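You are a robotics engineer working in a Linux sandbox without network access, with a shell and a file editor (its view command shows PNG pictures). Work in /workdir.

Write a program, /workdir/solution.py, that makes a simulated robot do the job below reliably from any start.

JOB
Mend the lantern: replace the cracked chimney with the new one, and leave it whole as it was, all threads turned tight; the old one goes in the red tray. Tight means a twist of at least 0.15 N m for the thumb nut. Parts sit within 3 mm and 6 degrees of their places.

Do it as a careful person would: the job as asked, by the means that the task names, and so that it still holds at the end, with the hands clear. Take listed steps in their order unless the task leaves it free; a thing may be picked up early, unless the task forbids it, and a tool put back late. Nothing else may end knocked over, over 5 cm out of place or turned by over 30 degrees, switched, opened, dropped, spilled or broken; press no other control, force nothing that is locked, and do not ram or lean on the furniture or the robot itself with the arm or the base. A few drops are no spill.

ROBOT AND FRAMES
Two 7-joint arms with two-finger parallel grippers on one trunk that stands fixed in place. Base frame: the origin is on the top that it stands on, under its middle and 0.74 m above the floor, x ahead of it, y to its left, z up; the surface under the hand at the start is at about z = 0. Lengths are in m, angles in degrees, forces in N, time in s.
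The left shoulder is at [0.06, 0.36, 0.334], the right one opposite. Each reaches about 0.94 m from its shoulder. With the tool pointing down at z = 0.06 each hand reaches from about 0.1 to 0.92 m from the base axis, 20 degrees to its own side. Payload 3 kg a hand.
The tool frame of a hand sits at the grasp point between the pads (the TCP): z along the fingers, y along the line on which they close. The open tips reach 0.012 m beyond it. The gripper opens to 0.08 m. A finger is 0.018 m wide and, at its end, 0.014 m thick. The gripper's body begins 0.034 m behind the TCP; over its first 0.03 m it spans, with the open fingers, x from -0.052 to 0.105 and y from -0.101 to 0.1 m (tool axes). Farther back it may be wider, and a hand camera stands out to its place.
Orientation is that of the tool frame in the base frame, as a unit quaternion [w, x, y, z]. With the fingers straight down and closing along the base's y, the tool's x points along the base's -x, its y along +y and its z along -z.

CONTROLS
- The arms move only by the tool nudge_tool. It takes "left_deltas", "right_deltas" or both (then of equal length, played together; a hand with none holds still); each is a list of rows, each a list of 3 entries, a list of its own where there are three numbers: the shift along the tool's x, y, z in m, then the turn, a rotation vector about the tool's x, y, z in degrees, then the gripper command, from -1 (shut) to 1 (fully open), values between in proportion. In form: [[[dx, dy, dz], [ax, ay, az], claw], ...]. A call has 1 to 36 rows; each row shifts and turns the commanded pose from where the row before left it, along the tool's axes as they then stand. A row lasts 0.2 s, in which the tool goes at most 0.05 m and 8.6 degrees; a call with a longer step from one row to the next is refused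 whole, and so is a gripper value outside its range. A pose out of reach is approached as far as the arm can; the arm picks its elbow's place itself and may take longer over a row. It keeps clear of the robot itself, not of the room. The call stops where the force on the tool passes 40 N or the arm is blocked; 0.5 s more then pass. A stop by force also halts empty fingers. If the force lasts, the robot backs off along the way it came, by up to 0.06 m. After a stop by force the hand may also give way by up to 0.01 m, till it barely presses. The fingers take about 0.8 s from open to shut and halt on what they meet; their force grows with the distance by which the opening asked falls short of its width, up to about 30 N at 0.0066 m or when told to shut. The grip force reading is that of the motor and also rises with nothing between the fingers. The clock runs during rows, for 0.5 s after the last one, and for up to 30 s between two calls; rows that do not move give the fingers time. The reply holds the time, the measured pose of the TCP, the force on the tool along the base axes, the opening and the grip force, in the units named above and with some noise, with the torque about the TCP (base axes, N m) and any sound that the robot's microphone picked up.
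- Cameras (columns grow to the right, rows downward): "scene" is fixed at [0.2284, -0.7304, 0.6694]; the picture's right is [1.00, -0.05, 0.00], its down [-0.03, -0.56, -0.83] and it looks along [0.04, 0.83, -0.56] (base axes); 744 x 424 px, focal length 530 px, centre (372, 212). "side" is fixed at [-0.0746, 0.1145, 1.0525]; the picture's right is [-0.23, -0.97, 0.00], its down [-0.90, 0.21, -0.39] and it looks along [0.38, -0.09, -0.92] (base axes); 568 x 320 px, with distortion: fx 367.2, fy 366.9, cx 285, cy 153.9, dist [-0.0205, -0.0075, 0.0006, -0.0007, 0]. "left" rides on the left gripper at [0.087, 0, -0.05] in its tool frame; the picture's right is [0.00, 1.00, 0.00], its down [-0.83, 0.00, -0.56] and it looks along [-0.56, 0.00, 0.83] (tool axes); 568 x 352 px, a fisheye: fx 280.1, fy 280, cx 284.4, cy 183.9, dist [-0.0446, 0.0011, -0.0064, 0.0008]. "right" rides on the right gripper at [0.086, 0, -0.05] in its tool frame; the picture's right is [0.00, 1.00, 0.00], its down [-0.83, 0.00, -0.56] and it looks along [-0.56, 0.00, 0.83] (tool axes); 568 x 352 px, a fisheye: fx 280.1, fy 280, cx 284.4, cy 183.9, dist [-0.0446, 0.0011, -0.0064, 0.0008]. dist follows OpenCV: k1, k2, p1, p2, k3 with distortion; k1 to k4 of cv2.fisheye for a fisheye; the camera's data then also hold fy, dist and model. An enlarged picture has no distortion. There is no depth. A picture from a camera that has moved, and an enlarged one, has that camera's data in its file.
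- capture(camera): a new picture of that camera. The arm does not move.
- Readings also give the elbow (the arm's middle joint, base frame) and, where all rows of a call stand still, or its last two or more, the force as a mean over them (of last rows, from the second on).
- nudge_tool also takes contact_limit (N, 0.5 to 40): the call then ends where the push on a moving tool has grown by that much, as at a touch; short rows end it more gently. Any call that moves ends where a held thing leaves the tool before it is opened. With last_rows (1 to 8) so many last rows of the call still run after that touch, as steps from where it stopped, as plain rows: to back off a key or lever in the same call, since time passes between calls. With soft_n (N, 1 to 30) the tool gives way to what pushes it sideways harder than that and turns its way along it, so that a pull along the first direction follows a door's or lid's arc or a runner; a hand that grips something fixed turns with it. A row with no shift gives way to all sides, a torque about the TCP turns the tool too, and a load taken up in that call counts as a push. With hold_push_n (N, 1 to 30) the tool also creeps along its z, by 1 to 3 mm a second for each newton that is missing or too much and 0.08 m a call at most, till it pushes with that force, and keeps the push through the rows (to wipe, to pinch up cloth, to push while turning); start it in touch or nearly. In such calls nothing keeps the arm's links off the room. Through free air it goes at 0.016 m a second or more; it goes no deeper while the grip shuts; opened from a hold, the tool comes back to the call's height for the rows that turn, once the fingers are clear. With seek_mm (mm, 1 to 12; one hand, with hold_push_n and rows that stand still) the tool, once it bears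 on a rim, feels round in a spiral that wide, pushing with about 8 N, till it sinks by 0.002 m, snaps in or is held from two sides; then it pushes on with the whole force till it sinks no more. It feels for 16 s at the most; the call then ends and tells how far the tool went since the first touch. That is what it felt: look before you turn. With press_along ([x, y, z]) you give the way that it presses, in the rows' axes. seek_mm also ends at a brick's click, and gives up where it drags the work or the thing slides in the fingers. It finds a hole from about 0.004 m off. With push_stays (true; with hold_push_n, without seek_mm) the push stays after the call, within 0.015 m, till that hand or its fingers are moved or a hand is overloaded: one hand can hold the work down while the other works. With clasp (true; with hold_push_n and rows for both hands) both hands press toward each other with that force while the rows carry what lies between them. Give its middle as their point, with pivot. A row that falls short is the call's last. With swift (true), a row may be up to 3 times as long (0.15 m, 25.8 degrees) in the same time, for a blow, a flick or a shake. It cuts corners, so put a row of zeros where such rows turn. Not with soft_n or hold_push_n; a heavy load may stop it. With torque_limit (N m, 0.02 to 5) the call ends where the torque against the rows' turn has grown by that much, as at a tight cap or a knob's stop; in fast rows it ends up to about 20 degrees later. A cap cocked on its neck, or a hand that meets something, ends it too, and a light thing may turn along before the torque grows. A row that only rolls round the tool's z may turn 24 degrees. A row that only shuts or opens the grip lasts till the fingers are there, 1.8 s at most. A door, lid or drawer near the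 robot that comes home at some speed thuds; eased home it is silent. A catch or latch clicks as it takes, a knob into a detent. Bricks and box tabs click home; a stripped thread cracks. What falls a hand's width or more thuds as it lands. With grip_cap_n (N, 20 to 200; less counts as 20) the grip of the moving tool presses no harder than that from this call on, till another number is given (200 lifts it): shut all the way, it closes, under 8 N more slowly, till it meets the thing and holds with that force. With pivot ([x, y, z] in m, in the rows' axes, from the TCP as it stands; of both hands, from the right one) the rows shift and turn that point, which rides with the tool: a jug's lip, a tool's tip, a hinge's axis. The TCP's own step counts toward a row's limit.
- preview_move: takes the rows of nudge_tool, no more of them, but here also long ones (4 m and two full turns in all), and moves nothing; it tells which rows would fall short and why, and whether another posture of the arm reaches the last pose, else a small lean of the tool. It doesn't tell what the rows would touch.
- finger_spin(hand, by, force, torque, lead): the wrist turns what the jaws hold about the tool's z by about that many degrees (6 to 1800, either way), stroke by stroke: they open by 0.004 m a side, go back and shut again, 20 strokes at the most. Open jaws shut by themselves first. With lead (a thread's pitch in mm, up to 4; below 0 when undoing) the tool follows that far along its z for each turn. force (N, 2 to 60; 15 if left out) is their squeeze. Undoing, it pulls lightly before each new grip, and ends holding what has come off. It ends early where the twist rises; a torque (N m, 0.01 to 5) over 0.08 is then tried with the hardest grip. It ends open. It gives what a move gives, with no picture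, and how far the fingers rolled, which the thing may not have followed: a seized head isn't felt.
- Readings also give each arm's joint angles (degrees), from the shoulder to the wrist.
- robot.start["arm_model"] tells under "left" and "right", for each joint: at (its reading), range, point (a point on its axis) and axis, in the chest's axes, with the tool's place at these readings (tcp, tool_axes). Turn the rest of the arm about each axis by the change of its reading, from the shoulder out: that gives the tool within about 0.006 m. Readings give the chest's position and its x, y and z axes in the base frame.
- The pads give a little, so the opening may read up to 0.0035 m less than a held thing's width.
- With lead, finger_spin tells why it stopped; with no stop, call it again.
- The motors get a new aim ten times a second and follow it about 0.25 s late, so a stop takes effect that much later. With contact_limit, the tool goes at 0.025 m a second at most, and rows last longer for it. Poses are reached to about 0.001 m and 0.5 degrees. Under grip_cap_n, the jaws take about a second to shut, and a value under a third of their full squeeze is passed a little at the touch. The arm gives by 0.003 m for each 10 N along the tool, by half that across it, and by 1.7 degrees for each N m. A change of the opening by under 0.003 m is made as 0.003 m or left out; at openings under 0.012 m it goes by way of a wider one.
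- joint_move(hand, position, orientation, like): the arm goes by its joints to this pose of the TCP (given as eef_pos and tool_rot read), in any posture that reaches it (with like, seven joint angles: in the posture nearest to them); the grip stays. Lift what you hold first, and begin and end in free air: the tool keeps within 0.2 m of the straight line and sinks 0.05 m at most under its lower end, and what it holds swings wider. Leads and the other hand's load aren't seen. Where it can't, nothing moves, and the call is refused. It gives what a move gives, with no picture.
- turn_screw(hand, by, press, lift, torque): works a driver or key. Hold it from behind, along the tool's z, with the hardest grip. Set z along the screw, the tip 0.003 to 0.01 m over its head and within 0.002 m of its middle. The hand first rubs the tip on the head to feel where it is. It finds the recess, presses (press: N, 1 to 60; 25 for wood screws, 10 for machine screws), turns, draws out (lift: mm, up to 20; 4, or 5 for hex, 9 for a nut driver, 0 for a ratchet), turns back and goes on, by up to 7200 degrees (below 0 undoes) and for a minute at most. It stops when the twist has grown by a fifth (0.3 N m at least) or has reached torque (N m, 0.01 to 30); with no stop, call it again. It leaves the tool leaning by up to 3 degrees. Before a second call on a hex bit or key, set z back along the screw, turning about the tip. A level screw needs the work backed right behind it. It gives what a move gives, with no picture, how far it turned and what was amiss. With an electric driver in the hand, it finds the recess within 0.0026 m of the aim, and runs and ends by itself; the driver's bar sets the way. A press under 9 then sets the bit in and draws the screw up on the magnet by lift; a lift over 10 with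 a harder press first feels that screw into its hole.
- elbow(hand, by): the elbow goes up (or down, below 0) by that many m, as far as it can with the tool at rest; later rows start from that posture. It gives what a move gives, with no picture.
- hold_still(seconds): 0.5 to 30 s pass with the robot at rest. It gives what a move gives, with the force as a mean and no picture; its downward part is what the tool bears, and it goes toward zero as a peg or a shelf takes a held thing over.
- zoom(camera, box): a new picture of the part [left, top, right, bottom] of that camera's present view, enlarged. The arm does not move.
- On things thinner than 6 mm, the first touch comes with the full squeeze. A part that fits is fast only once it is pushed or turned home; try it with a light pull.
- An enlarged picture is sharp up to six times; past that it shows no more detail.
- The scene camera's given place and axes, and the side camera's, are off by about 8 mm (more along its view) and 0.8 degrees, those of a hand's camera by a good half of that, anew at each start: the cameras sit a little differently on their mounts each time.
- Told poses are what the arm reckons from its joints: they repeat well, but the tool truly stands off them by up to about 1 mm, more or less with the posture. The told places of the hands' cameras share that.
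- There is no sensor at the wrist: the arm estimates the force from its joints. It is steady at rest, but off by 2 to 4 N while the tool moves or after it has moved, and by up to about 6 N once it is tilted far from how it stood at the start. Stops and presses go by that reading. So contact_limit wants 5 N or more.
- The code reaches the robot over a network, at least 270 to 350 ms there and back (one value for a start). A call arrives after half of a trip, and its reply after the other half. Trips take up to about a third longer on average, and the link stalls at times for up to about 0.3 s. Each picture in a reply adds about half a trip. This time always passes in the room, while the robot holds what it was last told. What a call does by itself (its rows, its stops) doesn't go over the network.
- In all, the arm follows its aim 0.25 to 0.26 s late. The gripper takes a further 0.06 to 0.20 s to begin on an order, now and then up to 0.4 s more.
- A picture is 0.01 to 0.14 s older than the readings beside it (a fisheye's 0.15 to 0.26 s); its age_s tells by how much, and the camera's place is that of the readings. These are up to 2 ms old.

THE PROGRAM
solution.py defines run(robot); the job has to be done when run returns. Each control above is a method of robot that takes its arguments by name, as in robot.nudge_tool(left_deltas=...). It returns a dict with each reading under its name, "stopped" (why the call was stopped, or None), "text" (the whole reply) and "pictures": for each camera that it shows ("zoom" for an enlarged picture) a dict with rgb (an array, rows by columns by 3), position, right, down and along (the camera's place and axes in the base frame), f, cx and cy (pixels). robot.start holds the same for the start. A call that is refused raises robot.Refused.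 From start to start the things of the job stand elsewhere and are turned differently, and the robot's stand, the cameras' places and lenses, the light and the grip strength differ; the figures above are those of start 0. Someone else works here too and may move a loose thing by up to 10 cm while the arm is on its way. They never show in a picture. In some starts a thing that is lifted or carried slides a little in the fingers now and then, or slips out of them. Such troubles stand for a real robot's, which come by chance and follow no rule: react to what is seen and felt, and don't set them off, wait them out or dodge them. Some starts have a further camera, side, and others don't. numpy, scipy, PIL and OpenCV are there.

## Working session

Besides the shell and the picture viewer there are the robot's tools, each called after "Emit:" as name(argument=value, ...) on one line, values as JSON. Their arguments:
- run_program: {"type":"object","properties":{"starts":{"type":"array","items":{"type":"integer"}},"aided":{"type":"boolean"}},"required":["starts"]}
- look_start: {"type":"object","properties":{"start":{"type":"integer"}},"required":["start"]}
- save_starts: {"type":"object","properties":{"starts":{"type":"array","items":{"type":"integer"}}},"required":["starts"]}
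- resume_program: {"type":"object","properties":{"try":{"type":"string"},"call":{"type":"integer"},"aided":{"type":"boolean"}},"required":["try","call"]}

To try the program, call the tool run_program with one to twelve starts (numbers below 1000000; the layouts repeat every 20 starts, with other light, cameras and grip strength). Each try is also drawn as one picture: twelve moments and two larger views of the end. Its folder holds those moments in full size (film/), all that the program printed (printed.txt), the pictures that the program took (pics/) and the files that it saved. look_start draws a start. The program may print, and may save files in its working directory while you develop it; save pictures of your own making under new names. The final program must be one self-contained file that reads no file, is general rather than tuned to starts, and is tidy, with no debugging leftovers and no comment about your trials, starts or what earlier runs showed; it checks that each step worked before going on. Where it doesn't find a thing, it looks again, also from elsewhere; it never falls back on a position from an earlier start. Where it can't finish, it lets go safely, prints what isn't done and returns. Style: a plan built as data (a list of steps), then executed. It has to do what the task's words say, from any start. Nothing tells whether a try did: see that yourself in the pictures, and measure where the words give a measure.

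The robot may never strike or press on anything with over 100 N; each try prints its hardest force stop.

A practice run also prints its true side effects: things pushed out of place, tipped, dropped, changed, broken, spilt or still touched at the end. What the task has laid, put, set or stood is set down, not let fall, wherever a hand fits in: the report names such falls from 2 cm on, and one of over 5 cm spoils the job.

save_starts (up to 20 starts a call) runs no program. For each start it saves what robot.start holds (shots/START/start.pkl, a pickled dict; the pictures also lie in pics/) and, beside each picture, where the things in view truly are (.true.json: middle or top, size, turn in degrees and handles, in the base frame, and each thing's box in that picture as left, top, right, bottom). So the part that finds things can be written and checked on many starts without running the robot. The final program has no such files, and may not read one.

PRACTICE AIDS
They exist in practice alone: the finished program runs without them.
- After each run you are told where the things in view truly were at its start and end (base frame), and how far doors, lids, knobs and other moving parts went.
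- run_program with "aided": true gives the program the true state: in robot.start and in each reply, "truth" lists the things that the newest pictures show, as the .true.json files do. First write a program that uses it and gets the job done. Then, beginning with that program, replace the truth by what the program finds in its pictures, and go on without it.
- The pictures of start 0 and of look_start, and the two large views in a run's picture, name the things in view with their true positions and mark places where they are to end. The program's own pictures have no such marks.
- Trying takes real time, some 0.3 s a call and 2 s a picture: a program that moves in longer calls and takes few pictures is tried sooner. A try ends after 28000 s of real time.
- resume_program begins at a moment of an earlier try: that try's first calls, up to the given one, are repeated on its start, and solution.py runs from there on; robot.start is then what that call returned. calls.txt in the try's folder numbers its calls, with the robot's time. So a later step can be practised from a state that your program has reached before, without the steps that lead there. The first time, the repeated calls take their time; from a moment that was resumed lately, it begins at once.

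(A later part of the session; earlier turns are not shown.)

```bash
cd /workdir && cat src/g_bench.py
```

```text
# ---------------------------------------------------------------- finding and handling things

LIKELY = 0.2     # the least colour score worth a closer look
LOOK_Z = 0.37    # the TCP's height for a look around
TRAY_Z = 0.005   # the floor of either tray
TOO_HARD = 0.7   # the strain from which a place is left to the other arm
MEETING = np.array([0.45, 0.0, 0.45])   # where one hand passes a nut to the other
# Where the left hand looks at the whole table from (x, y, z, yaw); the right one mirrors it.
OUTLOOKS = [(0.4, 0.4, 0.45, -90), (0.28, 0.32, 0.48, -35), (0.55, 0.36, 0.42, -125)]


Way = namedtuple("Way", "merit arm point yaw tilt")


def grasp_point(kind, pose):
    return placed(pose, [kind.grip.x, 0.0, kind.grip.z])


class Thing:
    """A thing of the job: its height in the lantern, the postures that it can take, and how it was last seen."""

    def __init__(self, name, seat_z, *kinds):
        self.name, self.seat_z, self.kinds = name, seat_z, kinds
        self.kind, self.pose, self.lost = kinds[0], None, False

    def slack(self, reach, rise, turn, lean=0.0):
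        slack = Slack(reach, rise, turn, lean) if self.kind.period else Slack(reach, rise)
        return slack._replace(lean=6) if tilt_of(self.pose) > 3 else slack

    def upright(self):
        return self.kind is self.kinds[0] and not tilt_of(self.pose)


class Bench:
    """The two arms and the things between them."""

    def __init__(self, robot):
        self.robot = robot
        self.arms = {hand: Arm(robot, hand) for hand in SIDES}
        self.foot, self.tray = Thing("lantern's foot", 0.0, FOOT), Thing("red tray", 0.0, TRAY)
        self.hood = Thing("hood", HOOD_Z, HOOD, LYING_HOOD)
        self.old, self.new = (Thing(f"{state} chimney", GLASS_Z, CHIMNEY, LYING_CHIMNEY) for state in ("cracked", "new"))
        self.nuts = [Thing(f"{which} thumb nut", NUT_Z, NUT, LEANING_NUT, UPTURNED_NUT, NUT_ON_EDGE)
                     for which in ("first", "second")]
        self.things = [self.foot, self.hood, self.tray, self.old, self.new, *self.nuts]
        self.outlooks = itertools.cycle(OUTLOOKS)
        self.table = None

    def others(self, thing):
        """The things that stand around, apart from this one."""
        return [other for other in self.things if other is not thing and other.pose is not None]

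    def on_lantern(self, thing):
        return apart(thing.pose, self.foot.pose) < 0.085 and thing.pose[2] > GLASS_Z - 6 * MM

    # Choosing an arm and a yaw

    def partner(self, arm):
        return next(other for other in self.arms.values() if other is not arm)

    def use(self, arm):
        """Gets the other arm out of this one's way."""
        self.partner(arm).go_home()
        return arm

    def arm_for(self, *places, yaw=None):
        """The arm with the easiest and clearest way to all of the places."""
        def effort(arm, place):
            twisted = 0.0 if yaw is None else abs(wrapped(yaw - arm.easy_yaw(place)))
            room = min(self.table.room_along(place, (place[:3] + arm.shoulder) / 2), 0.1)
            return arm.strain(place) + ramp(twisted, 100, 125) + 0.1 * (apart(place, arm.shoulder) - room + twisted / 300)

        return self.use(min(self.arms.values(), key=lambda arm: sum(effort(arm, place) for place in places)))

    def able(self, arm, place):
        """This arm, if it has a load or gets at the place well enough; else the one that is best for it."""
        return self.use(arm) if arm.load or arm.strain(place) < TOO_HARD else self.arm_for(place)

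    def ways(self, arm, thing, pose, yaws, tilts=(0,)):
        """The ways to have the hand on a thing at a pose, best first.

        A good one leaves the arm room, is easy on the wrist, has not failed there and comes early among those given.
        """
        others = [other for other in self.others(thing) if apart(other.pose, pose) > 0.04]
        ways = []
        for (steep, tilt), (rank, yaw) in itertools.product(enumerate(tilts), enumerate(arm.yaw_at(pose, np.array(yaws)))):
            point = grasp_point(thing.kind, facing(pose, yaw))
            room = min(self.table.hand_room(arm, point, tool_axes(yaw, tilt), others), 0.04)
            strain = ramp(abs(yaw - arm.easy_yaw(pose)), 120, 150) + 0.03 * bool(tilt) + 2e-3 * steep + 1e-3 * rank
            failures = sum(abs(yaw - miss[0]) < 30 and tilt == miss[1] for miss in arm.missed(point))
            ways.append(Way(room - strain - 0.1 * failures, arm, point, yaw, tilt))
        return sorted(ways, key=lambda way: -way.merit)

    def yaws_for(self, arm, thing, pose):
        """The yaws at which the hand can take a thing from a pose or put it there, the handiest first."""
        easy, over_foot = arm.easy_yaw(pose), apart(pose, self.foot.pose) < 0.085
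        if thing.kind.period == 360:
            return [pose[3]]
        if thing.kind.period:
            home = self.foot.pose if thing is self.hood else pose
            return pose[3] + 180 * np.round(wrapped(arm.easy_yaw(home) - home[3]) / 180) + np.array([0, 180])
        if thing.kind is LEANING_NUT:
            yaws = bearing(axes_of(pose)[:, 2]) + np.array([0, 180])
        elif over_foot and thing.kind is CHIMNEY:
            yaws = self.foot.pose[3] + np.array([35, -35, 145, -145])
        elif over_foot and pose[2] > GLASS_H:
            yaws = bearing(pose[:3] - self.foot.pose[:3]) + np.array([45, -45])
        else:
            yaws = easy + np.arange(-120, 121, 20)
        return sorted(yaws, key=lambda yaw: abs(wrapped(yaw - easy)))

    def working_yaw(self, arm, thing, pose):
        return self.ways(arm, thing, pose, self.yaws_for(arm, thing, pose))[0].yaw

    def way_to_take(self, taker, thing):
        """The best way to take a thing up that is within reach; off the lantern, the other arm may do it."""
        arms = [taker] if self.on_lantern(thing) else self.arms.values()
        tilts = (0,) if self.on_lantern(thing) and thing.upright() else thing.kind.grip.tilts
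        ways = [way._replace(merit=way.merit - 0.05 * arm.strain(way.point) - 0.035 * (arm is not taker))
                for arm in arms for way in self.ways(arm, thing, thing.pose, self.yaws_for(arm, thing, thing.pose), tilts)]
        ways.sort(key=lambda way: -way.merit)
        for way in ways[:12]:
            if self.use(way.arm).reaches(way.point, way.yaw, way.tilt):
                return way
        return ways[0]

    # Finding

    def overview(self):
        """Pictures of the whole table, from both hands and the fixed cameras."""
        x, y, z, yaw = next(self.outlooks)
        for arm in self.arms.values():
            arm.travel(np.array([x, y * arm.side, 0]), yaw * arm.side, z)
        fixed = [name for name in self.robot.start["pictures"] if name not in SIDES]
        return ([arm.look() for arm in self.arms.values()]
                + [View(self.robot.capture(camera=name)["pictures"][name]) for name in fixed])

    def sightings(self, views, thing, middle=(0.48, 0.0), reach=(0.42, 0.58)):
        """The likely kinds and poses of a thing by its colours, on the table or on the lantern, best first."""
        kinds = {id(kind.patches): kind for kind in reversed(thing.kinds)}.values()
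        found = [(score * (1.0 if self.table.room(pose[None, :3])[0] > 0 else 0.5), kind, pose)
                 for kind in kinds for z in {0.0, thing.seat_z} for pose, score in scan(views, kind, z, middle, reach)
                 if score > LIKELY and not self.is_twin(thing, pose) and (z == 0 or apart(pose, self.foot.pose) < 0.2)]
        return [(kind, pose) for _, kind, pose in sorted(found, key=lambda entry: -entry[0])]

    def is_twin(self, thing, pose):
        return any(other.kinds[0] is thing.kinds[0] and apart(pose, other.pose) < 1.5 * other.kind.radius
                   for other in self.others(thing))

    def recognise(self, arm, thing, kind, guess):
        """The kind and pose of a thing at a guessed place; of postures that fit well, the least ambiguous one."""
        if kind.shape is None:
            return kind, guess
        view = arm.zoom(kind.shape, guess, kind.slack.reach + 5 * MM)
        level = pose_at(guess, guess[2], thing.pose[3] + wrapped(guess[3] - thing.pose[3], 180))
        likes = sorted((like for like in thing.kinds if like.patches is kind.patches), key=lambda like: like.shape.sure)
        fits = [(like, measure(view, like.shape, level + [0, 0, 0, turn, 0, 0], like.slack._replace(rise=rise)))
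                for like in likes for turn in range(0, like.period or 1, 180) for rise in (3 * MM, like.slack.rise)]
        kind, (pose, quality, _) = max(fits, key=lambda entry: min(entry[1].quality - entry[0].shape.sure, 0.2))
        require(quality > kind.shape.sure and not self.is_twin(thing, pose), f"the {thing.name} is not seen there")
        if kind.grip and kind.radius * np.radians(tilt_of(pose)) < 3 * MM:
            kind, pose = NUT if kind is LEANING_NUT else kind, pose_at(placed(pose, kind.grip.z * UP), pose[2], pose[3])
        pose[2] = max(pose[2], 0.0)
        return kind, pose

    def look_around(self, arm, thing, place, turn):
        """Gives what passes for a thing around a place, as seen from above it."""
        with suppress(Trouble):
            arm = self.able(arm, place)
            arm.travel(place, arm.easy_yaw(place) + turn, LOOK_Z)
            for kind, pose in self.sightings([arm.look()], thing, place, 0.24)[:10]:
                with suppress(Trouble):
                    return [self.recognise(arm, thing, kind, pose)]
        return []

    def guesses(self, arm, thing):
        """Where a thing may be: where it was, then what shows around there, then all over the table."""
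        kind, last = thing.kind, thing.pose
        if kind.shape and not thing.lost:
            yield kind, last
        for turn in (0, 90, -90):
            yield from self.look_around(arm, thing, last, turn)
        for _, lead in self.sightings(self.overview(), thing)[:5]:
            yield from self.look_around(arm, thing, lead, 0)

    def find(self, arm, thing):
        """Finds a thing afresh, from high above it. The other hand looks where this one is not able to."""
        last = thing.kind, thing.pose
        for thing.kind, guess in self.guesses(arm, thing):
            try:
                looker = self.able(arm, guess)
                if thing.kind.shape:
                    looker.travel(guess, self.working_yaw(looker, thing, guess))
                thing.kind, thing.pose = self.recognise(looker, thing, thing.kind, guess)
                thing.lost = False
                self.use(arm)
                return thing.pose
            except Trouble:
                thing.kind, thing.pose = last
                arm.check_load()
        raise Trouble(f"the {thing.name} is not to be found")

    def sight(self, arm, name, shape, guess, slack, move=None):
        """Measures a pose in an enlarged picture; given a move, in one before it and one after it."""
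        def glance():
            fit = measure(arm.zoom(shape, guess, slack.reach + 5 * MM), shape, guess, slack)
            require(fit.quality > shape.sure, f"the {name} is not seen where it should be")
            return fit

        fits = [glance()]
        if move:
            move()
            fits.append(glance())
        pose = agreed(fits, slack) if move else fits[0].pose
        pose[2] = max(pose[2], 0.0)
        return pose

    def sight_again(self, arm, thing, move=None, lean=0.0, shape=None):
        """Measures a thing that should not have moved by much."""
        shape = shape or thing.kind.shape
        thing.pose = self.sight(arm, thing.name, shape, thing.pose, thing.slack(5 * shape.cell, 3 * shape.cell, 3, lean), move)
        return thing.pose

    def sight_load(self, arm):
        """Measures how the load hangs in the fingers."""
        arm.check_load()
        thing, shape = arm.load, arm.load.kind.grip.shape
        pose = self.sight(arm, thing.name, shape, arm.load_pose(), thing.slack(7 * shape.cell, 6 * shape.cell, 3, 4))
        arm.note_load(pose[:3], axes_of(pose))

    # Handling

    def pick(self, way, thing):
        """Takes up a thing that has just been found. An upright hand has a last look from close by."""
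        arm, kind = self.use(way.arm), thing.kind
        if kind.grip.righting:
            thing.pose = facing(thing.pose, way.yaw)
        arm.open(kind.grip.opening)
        arm.travel(way.point, way.yaw)
        before = thing.pose[3]
        if way.tilt:
            self.sight_again(arm, thing, arm.turn_aside, lean=4)
            arm.travel(grasp_point(kind, thing.pose), way.yaw + thing.pose[3] - before)
            arm.set_tilt(way.tilt)
            point = grasp_point(kind, thing.pose)
            point[2] = max(point[2], TIPS + 4.5 * MM)
            arm.descend(point[2])
        else:
            arm.descend(way.point[2])
            self.sight_again(arm, thing, shape=kind.grip.shape if kind is HOOD else None)
            point = grasp_point(kind, thing.pose)
        arm.settle(point, way.yaw + thing.pose[3] - before, MM)
        arm.shut_on(thing)
        arm.go(arm.aim + 0.025 * UP, step=5 * MM)
        arm.check_load()

    def hand_over(self, giver):
        """Passes a nut to the other hand, fingers against fingers, which turns it over; gives that arm."""
        nut, taker = giver.load, self.partner(giver)
        giver.rise()
        self.sight_load(giver)
        taker.open(NUT.grip.opening)
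        for arm in (giver, taker):
            arm.travel(MEETING + [0, 0.2 * arm.side, 0], -90 * arm.side, MEETING[2])
            arm.set_tilt(-90, bank=-45)
        try:
            giver.go(MEETING)
            along = giver.axes[:, 2]
            taker.go(giver.tip() + 0.05 * along)
            taker.settle(giver.tip() + 0.05 * along)
            giver.check_load()
            taker.approach(taker.aim - (0.05 + NUT_H - NUT.grip.z) * along)
            taker.shut_on(nut)
            taker.note_load(giver.tip() - NUT_H * along, taker.axes * [-1, 1, -1])
            giver.open(NUT.grip.opening)
        finally:
            for arm in (giver, taker):
                if not arm.load:
                    arm.open(NUT.grip.opening)
                arm.go(MEETING + [0, 0.2 * arm.side, 0])
                arm.set_tilt(0.0)
        taker.check_load()
        return taker

    def set_right(self, arm, taker):
        """Turns the load toward upright, however it lay, and sets it down for the taker."""
        kind = arm.load.kind
        if kind is UPTURNED_NUT and not arm.tilt:
            arm = self.hand_over(arm)
        self.park(self.use(arm), taker, arm.tilt - kind.grip.righting * (1 if arm.tilt > 0 else -1))
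        arm.unwind()

    def fetch(self, arm, thing):
        """Takes a thing up. One that lies badly, in a narrow place or beyond this arm is first stood on a better spot."""
        for _ in range(5):
            if arm.load is thing:
                return
            self.find(arm, thing)
            way = self.way_to_take(arm, thing)
            self.pick(way, thing)
            if way.arm is not arm or way.tilt or not thing.upright():
                self.set_right(way.arm, arm)
        require(arm.load is thing, f"the {thing.name} does not come to stand upright")

    def set_down(self, arm, place, yaw, over, within):
        """Lowers the load onto a place below the hand and keeps hold of it; gives how far above it it rests."""
        above, yaw = place[:3] + over * UP, arm.yaw_at(place, yaw)
        arm.go(at(arm.tcp_for(above, yaw), arm.aim[2]), yaw)
        arm.descend(arm.tcp_for(above, yaw)[2])
        arm.settle(above, yaw, within)
        return arm.touch_down(place[2]) - place[2]

    def put(self, arm, place, yaw, within):
        """Sets the load down exactly at a place, lets go and sees that it stays there."""
        thing, height = arm.load, self.set_down(arm, place, yaw, 0.016, within)
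        require(abs(height) < 3 * MM, f"the {thing.name} rests {height / MM:.0f} mm off its height")
        self.release(arm, place[2])
        self.sight_again(arm, thing)

    def release(self, arm, z):
        """Lets go of the load where it rests at height z, and draws the hand up."""
        thing, pose = arm.load, arm.load_pose()
        arm.open(thing.kind.grip.opening)
        thing.kind, thing.pose = thing.kinds[0], pose_at(pose, z, pose[3])
        arm.go(arm.aim - 0.04 * arm.aim_axes[:, 2], step=0.01)
        arm.rise()

    def park(self, arm, taker=None, tilt=0.0):
        """Sets the load down on a bare spot of the table, with the hand at the given tilt."""
        thing, play = arm.load, 0.015
        spots = list(self.table.free_spots(arm, thing, self.others(thing), self.foot.pose, taker, tilt))
        _, spot, yaw = next((entry for entry in spots if arm.reaches(entry[1] + thing.kinds[0].grip.z * UP, entry[2], tilt)), spots[0])
        arm.travel(spot, yaw)
        arm.set_tilt(tilt)
        with suppress(Trouble):
            if not tilt and thing.kind.grip.shape:
                self.sight_load(arm)
                play = 3 * MM
        arm.check_load()
        leeway = play + thing.kind.radius * np.sin(np.radians(min(tilt_of(arm.load_pose()), 90)))
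        try:
            require(self.set_down(arm, spot, yaw, leeway + 0.008, 2 * MM) < leeway, "the spot is not bare")
        except Trouble:
            self.table.give_up(spot)
            raise
        self.release(arm, 0.0)

    def empty_hands(self):
        """Brings the hands up into the clear, sets down what they hold and notes what they have lost."""
        for arm in self.arms.values():
            if arm.load and not arm.is_on(arm.load):
                thing, last, arm.load = arm.load, arm.load_pose(), None
                thing.kind, thing.pose, thing.lost = thing.kinds[0], pose_at(last, 0.0, last[3]), True
            if not arm.load and arm.claw == -1:
                arm.open(min(arm.opening + 0.012, 0.08))
            arm.unwind()
            arm.rise()
        for arm in self.arms.values():
            if arm.load:
                self.park(self.use(arm), tilt=arm.tilt)

    def recover(self):
        """After a step went wrong: makes ready to try it again."""
        self.empty_hands()
        for thing in self.things:
            if thing.lost:
                self.find(self.arm_for(thing.pose), thing)
```

```bash
cd /workdir && cat src/h_job.py src/i_plan.py
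```

```text
# ---------------------------------------------------------------- the steps of the job

ON, OFF = 1, -1   # the ways to turn a nut
SWING = 90        # a stroke's angle; its middle lies along the lantern's length
LEAD = 0.25 * MM  # how far a nut goes in a stroke
STROKES = 24      # how many it takes over the whole thread
TIGHT = 0.15      # the twist (N m) that a nut has to bear


def stroke(way):
    """Rows that take hold of a nut, turn it and let go."""
    return pause(-1) + roll(way * SWING, 5, -1, way * 0.2 * MM) + pause(-1, 2) + pause(claw_for(NUT.grip.opening))


def stroke_back(way):
    claw = claw_for(NUT.grip.opening)
    return roll(-way * SWING, 4, claw) + pause(claw, 2)


class Job(Bench):
    """Each step can be tried again with empty hands, from what is then seen."""

    def outward(self, end):
        """The bearing from the lantern's middle to the stud at its end 0 or 1."""
        return self.foot.pose[3] + 180 * end

    def seat(self, end):
        return pose_at(self.foot.pose[:3] + STUD_X * heading(self.outward(end)), NUT_Z)

    def find_lantern(self, arm):
        """Finds the lantern by its hood or its foot, and takes what is on it to have moved along."""
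        parts = [thing for thing in self.others(self.foot) if self.on_lantern(thing) and thing is not arm.load]
        before = self.foot.pose
        hooded = self.hood in parts and self.find(arm, self.hood)[2] > GLASS_H
        pose = self.hood.pose if hooded else self.find(arm, self.foot)
        self.foot.pose = pose_at(pose, 0.0, before[3] + wrapped(pose[3] - before[3], 180))
        for part in parts:
            if part is not self.hood:
                part.pose = np.r_[placed(self.foot.pose, (part.pose[:3] - before[:3]) @ axes_of(before)), part.pose[3:]]
        return self.foot.pose

    def survey(self):
        views = self.overview()
        self.table = Table(views + [View(picture) for picture in self.robot.start["pictures"].values()])
        for arm in self.arms.values():
            arm.table = self.table
        found = []
        for thing, kind, z in ((self.hood, LANTERN, HOOD_Z), (self.tray, TRAY, 0.0), (self.new, CHIMNEY, TRAY_Z)):
            poses = [pose for pose, score in scan(views, kind, z, (0.48, 0.0), (0.42, 0.58))
                     if score > LIKELY and all(apart(pose, other) > 0.1 for other in found)]
            require(poses, f"the {thing.name} is not in sight")
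            thing.pose = poses[0]
            found.append(thing.pose)
        self.foot.pose, self.old.pose = (pose_at(self.hood.pose, z, self.hood.pose[3]) for z in (0.0, GLASS_Z))
        for end, nut in enumerate(self.nuts):
            nut.pose = self.seat(end)

    def calibrate(self, hand):
        """Finds how the hand's camera sits, by looking at the lantern's hood from all round."""
        arm = self.use(self.arms[hand])
        arm.open(NUT.grip.opening)
        arm.mount = np.zeros(6)
        self.find_lantern(arm)
        pose, matches = self.hood.pose, []
        for turn, z, aside in ((0, 0.29, 0), (90, 0.29, 0), (45, 0.36, 0.05), (-90, 0.29, 0), (-45, 0.27, 0)):
            yaw = arm.easy_yaw(pose) + turn
            arm.go(at(pose[:3] + aside * heading(yaw + 90), z), yaw)
            fit = measure(arm.zoom(HOOD_SHAPE, pose, 0.02), HOOD_SHAPE, pose, Slack(0.018, 0.01, 3, 1))
            require(fit.quality > HOOD_SHAPE.sure, "the hood is not seen where it should be")
            matches.append(fit.match)
            pose, arm.mount = fit_mount(matches, pose_at(pose, HOOD_Z, pose[3]), arm.mount)
        require(max(np.median(abs(misfits([match], pose))) for match in matches) < 0.8 * MM, "the views do not agree")
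        self.hood.pose = pose_at(pose, HOOD_Z, pose[3])

    def lay_aside(self, name):
        """Puts a part of the lantern on the table, with the arm that holds it or else has the most room for it."""
        def ease(arm):
            room = next(self.table.free_spots(arm, thing, self.others(thing), self.foot.pose))[0]
            return 9 * (arm.load is thing) + min(room, 0.05) - arm.strain(thing.pose)

        thing = next(thing for thing in self.things if thing.name == name)
        arm = self.use(max(self.arms.values(), key=ease))
        if not arm.load and self.on_lantern(thing):
            self.find_lantern(arm)
        if self.on_lantern(thing):
            self.fetch(arm, thing)
            self.park(arm)
        self.find(arm, thing)
        require(not self.on_lantern(thing), f"the {thing.name} is still on the lantern")

    # The nuts

    def is_at(self, arm, end):
        return np.linalg.norm(arm.tcp - self.seat(end)[:3]) < 0.03

    def arm_at(self, end):
        there = [arm for arm in self.arms.values() if self.is_at(arm, end)]
        return there[0] if there else self.arm_for(self.seat(end), yaw=self.outward(end))

    def centre_on(self, arm, nut, way):
        """From the end of a stroke: sees the nut from two sides and puts the fingers around it for the next one."""
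        pose = self.sight_again(arm, nut, lambda: arm.turn(-way * SWING))
        target = at(pose, pose[2] + NUT.grip.z)
        if arm.aim[2] > target[2] + 5 * MM:
            arm.go(at(target, arm.aim[2]))
            arm.descend(target[2])
        arm.settle(target)
        return pose[2]

    def meet_nut(self, arm, end, way):
        """Has the open fingers around a nut, if that sits squarely on its stud; tells whether it does."""
        nut = self.nuts[end]
        if self.is_at(arm, end) or not self.on_lantern(nut):
            return self.on_lantern(nut)
        arm.open(NUT.grip.opening)
        self.find_lantern(arm)
        seat = self.seat(end)
        if apart(self.find(arm, nut), seat) > 5 * MM or not nut.upright():
            return False
        arm.travel(seat, self.outward(end) - way * SWING / 2)
        arm.descend(NUT_Z + 0.042)
        nut.pose = self.sight(arm, nut.name, NUT_SHAPE, pose_at(seat, NUT_Z + 3 * MM), Slack(5 * MM, 4 * MM))
        self.centre_on(arm, nut, way)
        return True

    def turn_nut(self, arm, nut, way):
        """Two strokes; gives the nut's height after them."""
        arm.do(stroke(way) + stroke_back(way) + stroke(way), grip_cap_n=NUT.grip.squeeze)
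        nut.pose[2] -= 2 * way * LEAD
        return self.centre_on(arm, nut, way)

    def lift_nut(self, arm, nut):
        """Lifts a loose nut off its stud, and leaves it there if the stud comes along."""
        grasp = arm.aim
        arm.shut_on(nut)
        arm.go(grasp + 0.025 * UP, step=3 * MM)
        try:
            self.sight(arm, "bare stud", STUD_SHAPE, pose_at(nut.pose, NUT_Z), Slack(3 * MM, 1.5 * MM))
        except Trouble:
            arm.check_load()
            arm.descend(grasp[2])
            arm.open(NUT.grip.opening)
            raise

    def unscrew(self, end):
        arm, nut = self.arm_at(end), self.nuts[end]
        if not self.meet_nut(arm, end, OFF):
            return
        heights = [nut.pose[2]]
        while len(heights) < STROKES / 2 + 2 or heights[-1] - heights[-3] > 2 * LEAD or heights[-1] < THREAD_Z - 2 * MM:
            require(len(heights) < STROKES, f"the {nut.name} does not come up")
            heights.append(self.turn_nut(arm, nut, OFF))
        self.lift_nut(arm, nut)

    def start_nut(self, end):
        if not self.on_lantern(self.hood):
            self.put_on_hood()
        arm, nut = self.arm_at(end), self.nuts[end]
        if self.meet_nut(arm, end, ON):
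            return
        self.fetch(arm, nut)
        self.find_lantern(arm)
        require(self.on_lantern(self.hood), "the hood has come off")
        self.sight_load(arm)
        seat = self.seat(end)
        arm.travel(seat, self.outward(end) - SWING / 2)
        arm.descend(STUD_Z + 0.022 + arm.hang())
        seat = self.sight(arm, "stud", STUD_SHAPE, seat, Slack(4 * MM, 1.5 * MM), lambda: arm.turn(-SWING))
        entry = seat[:3] + (THREAD_Z - NUT_Z) * UP
        for within in np.linspace(1.0, 1.6, 5) * MM:
            self.sight_load(arm)
            self.set_down(arm, entry, arm.yaw, 5 * MM, 0.45 * MM)
            self.sight_load(arm)
            gap = arm.tip()[2] - entry[2]
            if abs(gap) < 2 * MM and apart(arm.tip(), entry) < within:
                break
            arm.go(arm.aim + 6 * MM * UP)
        else:
            raise Trouble(f"the {nut.name} does not meet its stud")
        arm.do(roll(SWING, 12, -1, round(max(gap, 0) + 1.2 * MM, 4)) + pause(-1, 2), pivot=arm.hold[0].round(4).tolist())
        arm.check_load()
        nut.pose = pose_at(entry, entry[2])
        arm.open(NUT.grip.opening)
        arm.settle(grasp_point(NUT, nut.pose), within=1.5 * MM)
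        self.centre_on(arm, nut, ON)

    def screw_down(self, end):
        self.start_nut(end)
        arm, nut = self.arm_at(end), self.nuts[end]
        heights = [nut.pose[2]]
        while heights[-1] > NUT_Z + 5 * LEAD and (len(heights) < 6 or heights[-6] - heights[-1] > 4 * LEAD):
            heights.append(self.turn_nut(arm, nut, ON))
        if heights[-1] > THREAD_Z - MM:
            self.lift_nut(arm, nut)
        require(heights[-1] < NUT_Z + 2.5 * MM, f"the {nut.name} does not go down")

    def tighten(self, end):
        """Turns a nut slowly, with the hardest grip, till its twist has stopped the hand in three strokes running."""
        self.screw_down(end)
        arm, nut = self.arm_at(end), self.nuts[end]
        stops = []
        while stops[-3:] != [True] * 3:
            require(len(stops) < STROKES, f"the {nut.name} does not get tight")
            start = arm.yaw
            arm.do(pause(-1), grip_cap_n=NUT.grip.squeeze)
            require(arm.is_on(nut), f"the fingers did not close on the {nut.name}")
            stops.append(arm.play(roll(SWING, 30, -1), torque_limit=1.6 * TIGHT) is not None)
            if stops[-1]:
                arm.do(roll(9, 3, -1) + pause(-1))
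            arm.open(NUT.grip.opening)
            arm.go(arm.aim, start - SWING)
            self.centre_on(arm, nut, ON)

    # The chimneys and the hood

    def discard_chimney(self):
        old = self.old
        arm = self.arm_for(self.foot.pose, self.tray.pose)
        self.find(arm, self.tray)
        if self.on_lantern(old):
            self.find_lantern(arm)
        self.fetch(arm, old)
        tray = self.tray.pose
        arm.travel(tray, self.working_yaw(arm, old, tray))
        self.sight_load(arm)
        arm.descend(0.06 + arm.hang())
        seen = self.sightings([arm.look()], self.tray, tray, 0.03)
        require(seen and apart(seen[0][1], tray) < 0.02, "the red tray has moved")
        self.put(arm, at(tray, TRAY_Z), arm.yaw, 2 * MM)

    def fit_chimney(self):
        new = self.new
        arm = self.arm_for(new.pose, self.foot.pose, self.foot.pose)
        self.find_lantern(arm)
        self.fetch(arm, new)
        arm.travel(self.foot.pose, self.working_yaw(arm, new, self.foot.pose))
        foot = self.sight_again(arm, self.foot)
        self.sight_load(arm)
        self.put(arm, at(foot, GLASS_Z), arm.yaw, 0.6 * MM)
        foot = self.sight_again(arm, self.foot)
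        require(apart(new.pose, foot) < 3 * MM and abs(new.pose[2] - GLASS_Z) < 3 * MM, "the new chimney is not seated")

    def put_on_hood(self):
        def pass_by(side):
            arm.travel(foot[:3] + side * 0.075 * heading(yaw + 90), yaw)
            arm.descend(CLEAR_Z + TIPS)

        hood = self.hood
        arm = self.arm_for(hood.pose, self.foot.pose, self.foot.pose)
        foot = self.find_lantern(arm)
        self.fetch(arm, hood)
        yaw = self.ways(arm, hood, at(foot, HOOD_Z), arm.yaw + foot[3] - arm.load_pose()[3] + np.array([0, 180]))[0].yaw
        pass_by(1)
        studs = self.sight(arm, "pair of studs", STUDS_SHAPE, pose_at(foot, NUT_Z, foot[3]), Slack(5 * MM, 2 * MM, 2),
                           lambda: pass_by(-1))
        self.sight_load(arm)
        require(tilt_of(arm.load_pose()) < 4, "the hood hangs askew")
        self.put(arm, at(studs, HOOD_Z), arm.yaw + wrapped(studs[3] - arm.load_pose()[3], 180), 0.5 * MM)
        pose = self.sight_again(arm, hood, arm.turn_aside, lean=2)
        hood.pose = pose_at(pose, HOOD_Z, pose[3])
        require(abs(pose[2] - HOOD_Z) < 2 * MM and tilt_of(pose) < 1.5, "the hood does not lie flat")

    # The end

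    def check_tray(self):
        """Sees that the cracked chimney is still in the red tray, and puts it back if it is not."""
        arm = self.arm_for(self.tray.pose)
        if apart(self.find(arm, self.old), self.find(arm, self.tray)) > 0.05 or tilt_of(self.old.pose):
            self.discard_chimney()

    def clear_away(self):
        for arm in self.arms.values():
            arm.go_home()

    def let_go(self):
        """Sets down whatever is held and draws the hands back."""
        for _ in range(3):
            with suppress(Trouble, self.robot.Refused):
                self.empty_hands()
                self.clear_away()
                return


# ---------------------------------------------------------------- the plan

Step = namedtuple("Step", "words action arguments", defaults=[()])
ATTEMPTS = 5

PLAN = [
    Step("find the lantern, the new chimney and the red tray", Job.survey),
    Step("calibrate the left hand's camera", Job.calibrate, ["left"]),
    Step("calibrate the right hand's camera", Job.calibrate, ["right"]),
    Step("unscrew the first thumb nut", Job.unscrew, [0]),
    Step("lay the first thumb nut aside", Job.lay_aside, ["first thumb nut"]),
    Step("unscrew the second thumb nut", Job.unscrew, [1]),
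    Step("lay the second thumb nut aside", Job.lay_aside, ["second thumb nut"]),
    Step("take off the hood and lay it aside", Job.lay_aside, ["hood"]),
    Step("stand the cracked chimney in the red tray", Job.discard_chimney),
    Step("seat the new chimney in the lantern", Job.fit_chimney),
    Step("put the hood back on", Job.put_on_hood),
    Step("start the first thumb nut on its stud", Job.start_nut, [0]),
    Step("screw the first thumb nut down", Job.screw_down, [0]),
    Step("start the second thumb nut on its stud", Job.start_nut, [1]),
    Step("screw the second thumb nut down", Job.screw_down, [1]),
    Step("turn the second thumb nut tight", Job.tighten, [1]),
    Step("turn the first thumb nut tight", Job.tighten, [0]),
    Step("see that the cracked chimney is in the red tray", Job.check_tray),
    Step("take the hands clear", Job.clear_away),
]


def attempt(job, step):
    """Does a step, trying again from the clear where it goes wrong; tells whether it worked."""
    for count in range(ATTEMPTS):
        try:
            if count:
                job.recover()
            step.action(job, *step.arguments)
            return True
        except (Trouble, job.robot.Refused) as trouble:
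            print(f"{step.words}: {trouble}")
    return False


def run(robot):
    job = Job(robot)
    for index, step in enumerate(PLAN):
        if not attempt(job, step):
            job.let_go()
            print("Not done: " + "; ".join(rest.words for rest in PLAN[index:]) + ".")
            return
    print("The lantern is mended.")
```

```bash
cd /workdir && cat dev/harness.py build.sh dev/inject.py dev/mkresume.py lg.sh; ls dev src_026
```

```text
# ================================================================ dev harness (not in the final file)
import pickle as _pk, time as _time, traceback as _tb, sys as _sys, zlib as _zl, base64 as _b64
np.set_printoptions(precision=2, suppress=True, linewidth=220)
_S = dict(t=0.0, call=0, pic=0, truth={}, fits=[], job=None, step='', states=[])
_KINDS = {n: v for n, v in globals().items() if isinstance(v, Kind)}
for _k, _n in ((LYING_HOOD, 'tumbled'), (LYING_CHIMNEY, 'lying'), (NUT_ON_EDGE, 'on_edge')): _k.shape.outline.__name__ = _n + '_outline'
def _kname(kind): return [n for n, v in _KINDS.items() if v is kind][0]
def _mm(p): return np.r_[np.array(p[:3]) * 1000, p[3:]].round(1).tolist()
def _log(*a):
    with open('log.txt', 'a') as f: f.write(f"{_S['call']:4d} {_S['t']:6.1f} " + ' '.join(str(x) for x in a) + '\n')
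class _Robot:
    def __init__(s, r, start=None): s._r = r; s.start = start or r.start; s.Refused = r.Refused
    def __getattr__(s, name):
        fn = getattr(s._r, name)
        def call(**k):
            try: r = fn(**k)
            except s.Refused as e: _log('REFUSED', name, e); raise
            _S['call'] += 1; _S['t'] = r.get('t', _S['t'])
            for p in (r.get('pictures') or {}).values(): _S['pic'] += 1; p['idx'] = _S['pic']; p['call'] = _S['call']
            if 'truth' in r: _S['truth'] = r.pop('truth') or []; _S['aided'] = True
            if any(w in r.get('text', '') for w in ('thud', 'crack', 'click', 'sound')): _log('SOUND', r['text'][-200:].replace('\n', ' ') if 0 else [l for l in r['text'].split('\n') if any(w in l for w in ('thud', 'click', 'sound', 'crack')) and 'cracked chimney' not in l])
            hs = [k['hand']] if 'hand' in k else [h for h in SIDES if h + '_deltas' in k]
            for h in hs:
                a = _S['job'].arms[h]; w, x, y, z = r[h + '_tool_rot']; R = Rotation.from_quat([x, y, z, w]).as_matrix()
                extra = {q: v for q, v in r.items() if not q.startswith(('left_', 'right_', 'chest', 'pict', 'text', 'stopped', 'arm_m')) and q != 't'}
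                _log(name[:5], h[0], len(k.get(h + '_deltas', [])), ('d' + str(_mm(a.aim_axes @ k[h + '_deltas'][0][0]))) if len(k.get(h + '_deltas', [])) == 1 else '', {q: v for q, v in k.items() if 'deltas' not in q and q != 'hand'} or '', _mm(r[h + '_eef_pos']), f"y{wrapped(bearing(R[:, 1]) - 90):.1f}" + (f" t{a.tilt:.0f}" if a.tilt else '') + f" j7={r[h + '_joint angles'][6]}",
                     'F', r[h + '_ft_force'], 'Tz', r[h + '_wrist_torque'][2], 'gap', r[h + '_finger_gap'], r[h + '_finger_force'], r['stopped'] or '', extra or '', r['text'][:260].replace('\n', ' ') if name != 'nudge_tool' or 'out of reach' in r['text'] else '')
            return r
        return call
def _true_near(pose, shape):
    names = {'nut': ['thumb nut'], 'upturned': ['thumb nut'], 'on_edge': ['thumb nut'], 'hood': ['lantern hood'], 'hung': ['lantern hood'], 'tumbled': ['lantern hood'], 'foot': ['lantern foot'], 'stud': ['lantern foot'], 'studs': ['lantern foot']}.get(shape, ['new chimney', 'cracked chimney'])
    c = []
    for t in _S['truth']:
        if t['name'] in names and 'centre' in t:
            p = np.r_[t['centre'][:2], NUT_Z if shape == 'studs' else t['foot_top_z'][0], t['yaw'], t['tilt'], 0]
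            c += [np.r_[p[:2] + s * STUD_X * heading(p[3])[:2], NUT_Z, p[3:]] for s in (1, -1)] if shape == 'stud' else [p]
    return min(c, key=lambda p: np.linalg.norm(p[:3] - pose[:3])) if c else None
def _callers():
    f, out = _sys._getframe(2), []
    while f and len(out) < 2:
        if f.f_code.co_name not in ('glance', 'sight', '<lambda>'): out.append(f.f_code.co_name)
        f = f.f_back
    return '<'.join(out)
def _err(pose, t): return '' if t is None else f"err {_mm(pose - t)[:3]} {wrapped(pose[3] - t[3], 180):.0f} tilt {t[4]}"
_measure = measure
def measure(view, shape, guess, slack):
    f = _measure(view, shape, guess, slack); name = shape.outline.__name__[:-8]; t = _true_near(f.pose, name)
    hand = min(SIDES, key=lambda h: np.linalg.norm(_S['job'].arms[h].tcp - view.eye))
    _S['fits'].append(dict(calls=[view.picture['call']], pics=[view.picture['idx']], shape=name, cell=shape.cell, guess=guess.copy(), slack=tuple(slack), pose=f.pose.copy(), q=f.quality, truth=t, step=_S['step'], mount=_S['job'].arms[hand].mount.copy(), hand=hand, by=_callers()))
    if f.quality > shape.sure - 0.1 or name not in ('upturned', 'on_edge'): _log('   FIT', name, 'pic', view.picture['idx'], f'q={f.quality:.2f}', _mm(f.pose), 'moved', _mm(f.pose - guess)[:4], _err(f.pose, t))
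    return f
_agreed = agreed
def agreed(fits, slack):
    pose = _agreed(fits, slack); last = _S['fits'][-1]
    _S['fits'].append({**last, 'pose': pose.copy(), 'by': 'AGREED ' + last['by'], 'pics': [f.match.view.picture['idx'] for f in fits], 'agreed': True})
    _log('   AGREED', _mm(pose), _err(pose, last['truth'])); return pose
_scan = scan
def scan(views, kind, z, middle, reach, *a):
    out = _scan(views, kind, z, middle, reach, *a); name = _kname(kind)
    _S['fits'].append(dict(pics=[v.picture.get('idx') for v in views], shape='scan ' + name, out=[(p.copy(), s) for p, s in out], z=z, middle=np.array(middle), step=_S['step']))
    _log('   SCAN', name, [v.picture.get('idx') for v in views], ' '.join(f'{_mm(p[:4])}:{s:.2f}' for p, s in out[:3])); return out
_free_spot = Table.free_spot
def _spot(s, arm, *a):
    out = _free_spot(s, arm, *a); _log('   SPOT', arm.hand, f'{out[0] * 1000:.0f}', _mm(out[1]), f'{out[2]:.0f}'); return out
Table.free_spot = _spot
_init = Trouble.__init__
def _trouble(s, *a): _init(s, *a); _log('TROUBLE', *a)
Trouble.__init__ = _trouble
def _slim(p): return {**p, 'rgb': np.zeros_like(p['rgb'])}
def _state(job, index):
    arms = {h: {**{k: v for k, v in vars(a).items() if k not in ('robot', 'table', 'load', 'first_picture')}, 'load': a.load and a.load.name, 'first_picture': (_slim(a.first_picture[0]), *a.first_picture[1:])} for h, a in job.arms.items()}
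    things = [{**vars(t), 'kind': _kname(t.kind), 'kinds': None} for t in job.things]
    start = {**{k: v for k, v in job.robot.start.items() if k not in ('truth', 'pictures')}, 'pictures': {n: _slim(p) for n, p in job.robot.start['pictures'].items()}}
    return _zl.compress(_pk.dumps(dict(index=index, call=_S['call'], arms=arms, things=things, start=start, table=job.table and vars(job.table))))
def _restore(job, st):
    for t, v in zip(job.things, st['things']): vars(t).update({**v, 'kind': _KINDS[v['kind']], 'kinds': t.kinds})
    job.table = Table.__new__(Table); vars(job.table).update(st['table'])
    for h, a in job.arms.items():
        vars(a).update(st['arms'][h]); a.table = job.table; a.load = next((t for t in job.things if t.name == a.load), None)
_Job, _PLAN = Job, PLAN
def Job(robot):
    _S['job'] = _Job(robot)
    if _S.get('resume'): _restore(_S['job'], _S['resume'])
    return _S['job']
def _save(): _pk.dump(_S['fits'], open('fits.pkl', 'wb')); _pk.dump(_S['states'], open('states.pkl', 'wb'))
_attempt = attempt
def attempt(job, step):
    _S['step'] = step.words; _log('=====', step.words)
    if step in _PLAN: _S['states'].append((_PLAN.index(step), _S['call'], _state(job, _PLAN.index(step))))
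    ok = _attempt(job, step); _save()
    return ok
_run = run
def run(robot):
    global PLAN
    start = None
    if '_RESUME' in globals():
        st = _S['resume'] = _pk.loads(_zl.decompress(_b64.b64decode(_RESUME))); start = st['start']; _S['call'] = st['call']
        PLAN = _PLAN[st['index']:globals().get('_UNTIL')]
    if '_TWEAK' in globals(): PLAN = _TWEAK(PLAN)
    try: _run(_Robot(robot, start))
    except Exception: _log(_tb.format_exc()); print(_tb.format_exc()[-700:])
    _save()
#!/bin/bash
# build.sh [final]
cd /workdir
if [ "$1" = final ]; then cat src/*.py > solution.py; else cat src/*.py dev/harness.py $@ > solution.py; fi
python3 dev/undef.py; python3 -c "exec(open('solution.py').read())" && wc -l solution.py

# fault injection, in aided practice only: lets go of a carried thing at a random moment
_rng = None; _done = set()
_go = Arm.go
def _go_drop(self, target, yaw=None, step=None):
    global _rng
    if _rng is None: _rng = np.random.default_rng(int(self.robot.start['pictures']['scene']['rgb'].sum()) % 100000)
    d = np.linalg.norm(target - self.aim)
    if _S.get('aided') and self.load and not self.tilt and d > 0.05 and _S['step'] not in _done and _rng.random() < _P.get(self.load.name.split()[-1], 0) * min(d / 0.5, 1):
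        _done.add(_S['step']); u = _rng.random(); yaw = self.yaw if yaw is None else yaw
        _go(self, self.aim + u * (target - self.aim), self.yaw + u * (yaw - self.yaw), step)
        _log('INJECT', self.load.name, _mm(self.tip())); print('  drop', self.load.name, self.tip().round(2))
        self.do(pause(claw_for(min(self.opening + 0.006, 0.08)))); self.do(pause(-1)); self.check_load()
    _go(self, target, yaw, step)
Arm.go = _go_drop
_P = {'nut': 0.45, 'hood': 0.45, 'chimney': 0.45}
# mkresume.py RUN index [until] -> dev/_state.py ; prints the call number
import sys, base64; sys.path.insert(0,'/workdir/dev')
from pk import *
for index,call,blob in load(f'/workdir/runs/{sys.argv[1]}/states.pkl'):
    if index==int(sys.argv[2]):
        open('/workdir/dev/_state.py','w').write(f"_RESUME = {base64.b64encode(blob)!r}\n_UNTIL = {sys.argv[3] if len(sys.argv)>3 else None}\n"); print('call',call,len(blob))
#!/bin/bash
# lg.sh run from to [width]  (call numbers); of several FIT lines of one picture only the best is shown
awk -v a=$2 -v b=$3 '$1>=a && $1<=b' runs/$1/log.txt | awk '
function flush(){ if(best!="") print best; best=""; bq=-1; pic="" }
$3=="FIT"{ q=substr($7,3)+0; if($6!=pic) flush(); pic=$6; if(q>bq){bq=q;best=$0}; next }
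{ flush(); print } END{flush()}' | sed -E 's/\{"(left|right) joints allow[^}]*\}//; s/; the commanded pose is now the measured one//; s/stopped in row/STOP/; s/the force on the tool changed by as much as was asked/touch/; s/\{.contact_limit.: ([0-9]+)\}/cl\1/; s/\{.grip_cap_n.: ([0-9]+)\}/cap\1/; s/, /,/g; s/ +/ /g; s/,0\.0,0\.0\]/]/g; s/nudge //; s/ Tz [-0-9.]+//; s/moved \[[^]]*\] //' | cut -c1-${4:-170}
dev:
_state.py
base.py
calq.py
common.py
e1.py
e2.py
e3.py
e4.py
e5.py
e6.py
e_027.py
e_027b.py
ed.py
harness.py
hoodload.py
hoodyaw.py
hung.py
inject.py
lib.py
m1.pkl
mkresume.py
mounts.pkl
nutcases.pkl
pk.py
qs.py
qs2.py
seq.py
show.py
starts.py
stats.py
studs.py
t10.py
t11.py
t12.py
t13.py
t14.py
t15.py
t16.py
t17.py
t18.py
t19.py
t2.py
t20.py
t21.py
t22.py
t23.py
t3.py
t4.py
t5.py
t6.py
t7.py
t8.py
t9.py
t_cal.py
t_nut.py
t_scan.py
tight.py
tight2.py
undef.py
unscrew.py
x_preview.py

src_026:
a_geom.py
b_view.py
c_shapes.py
d_fit.py
e_table.py
f_arm.py
g_bench.py
h_job.py
i_plan.py
```

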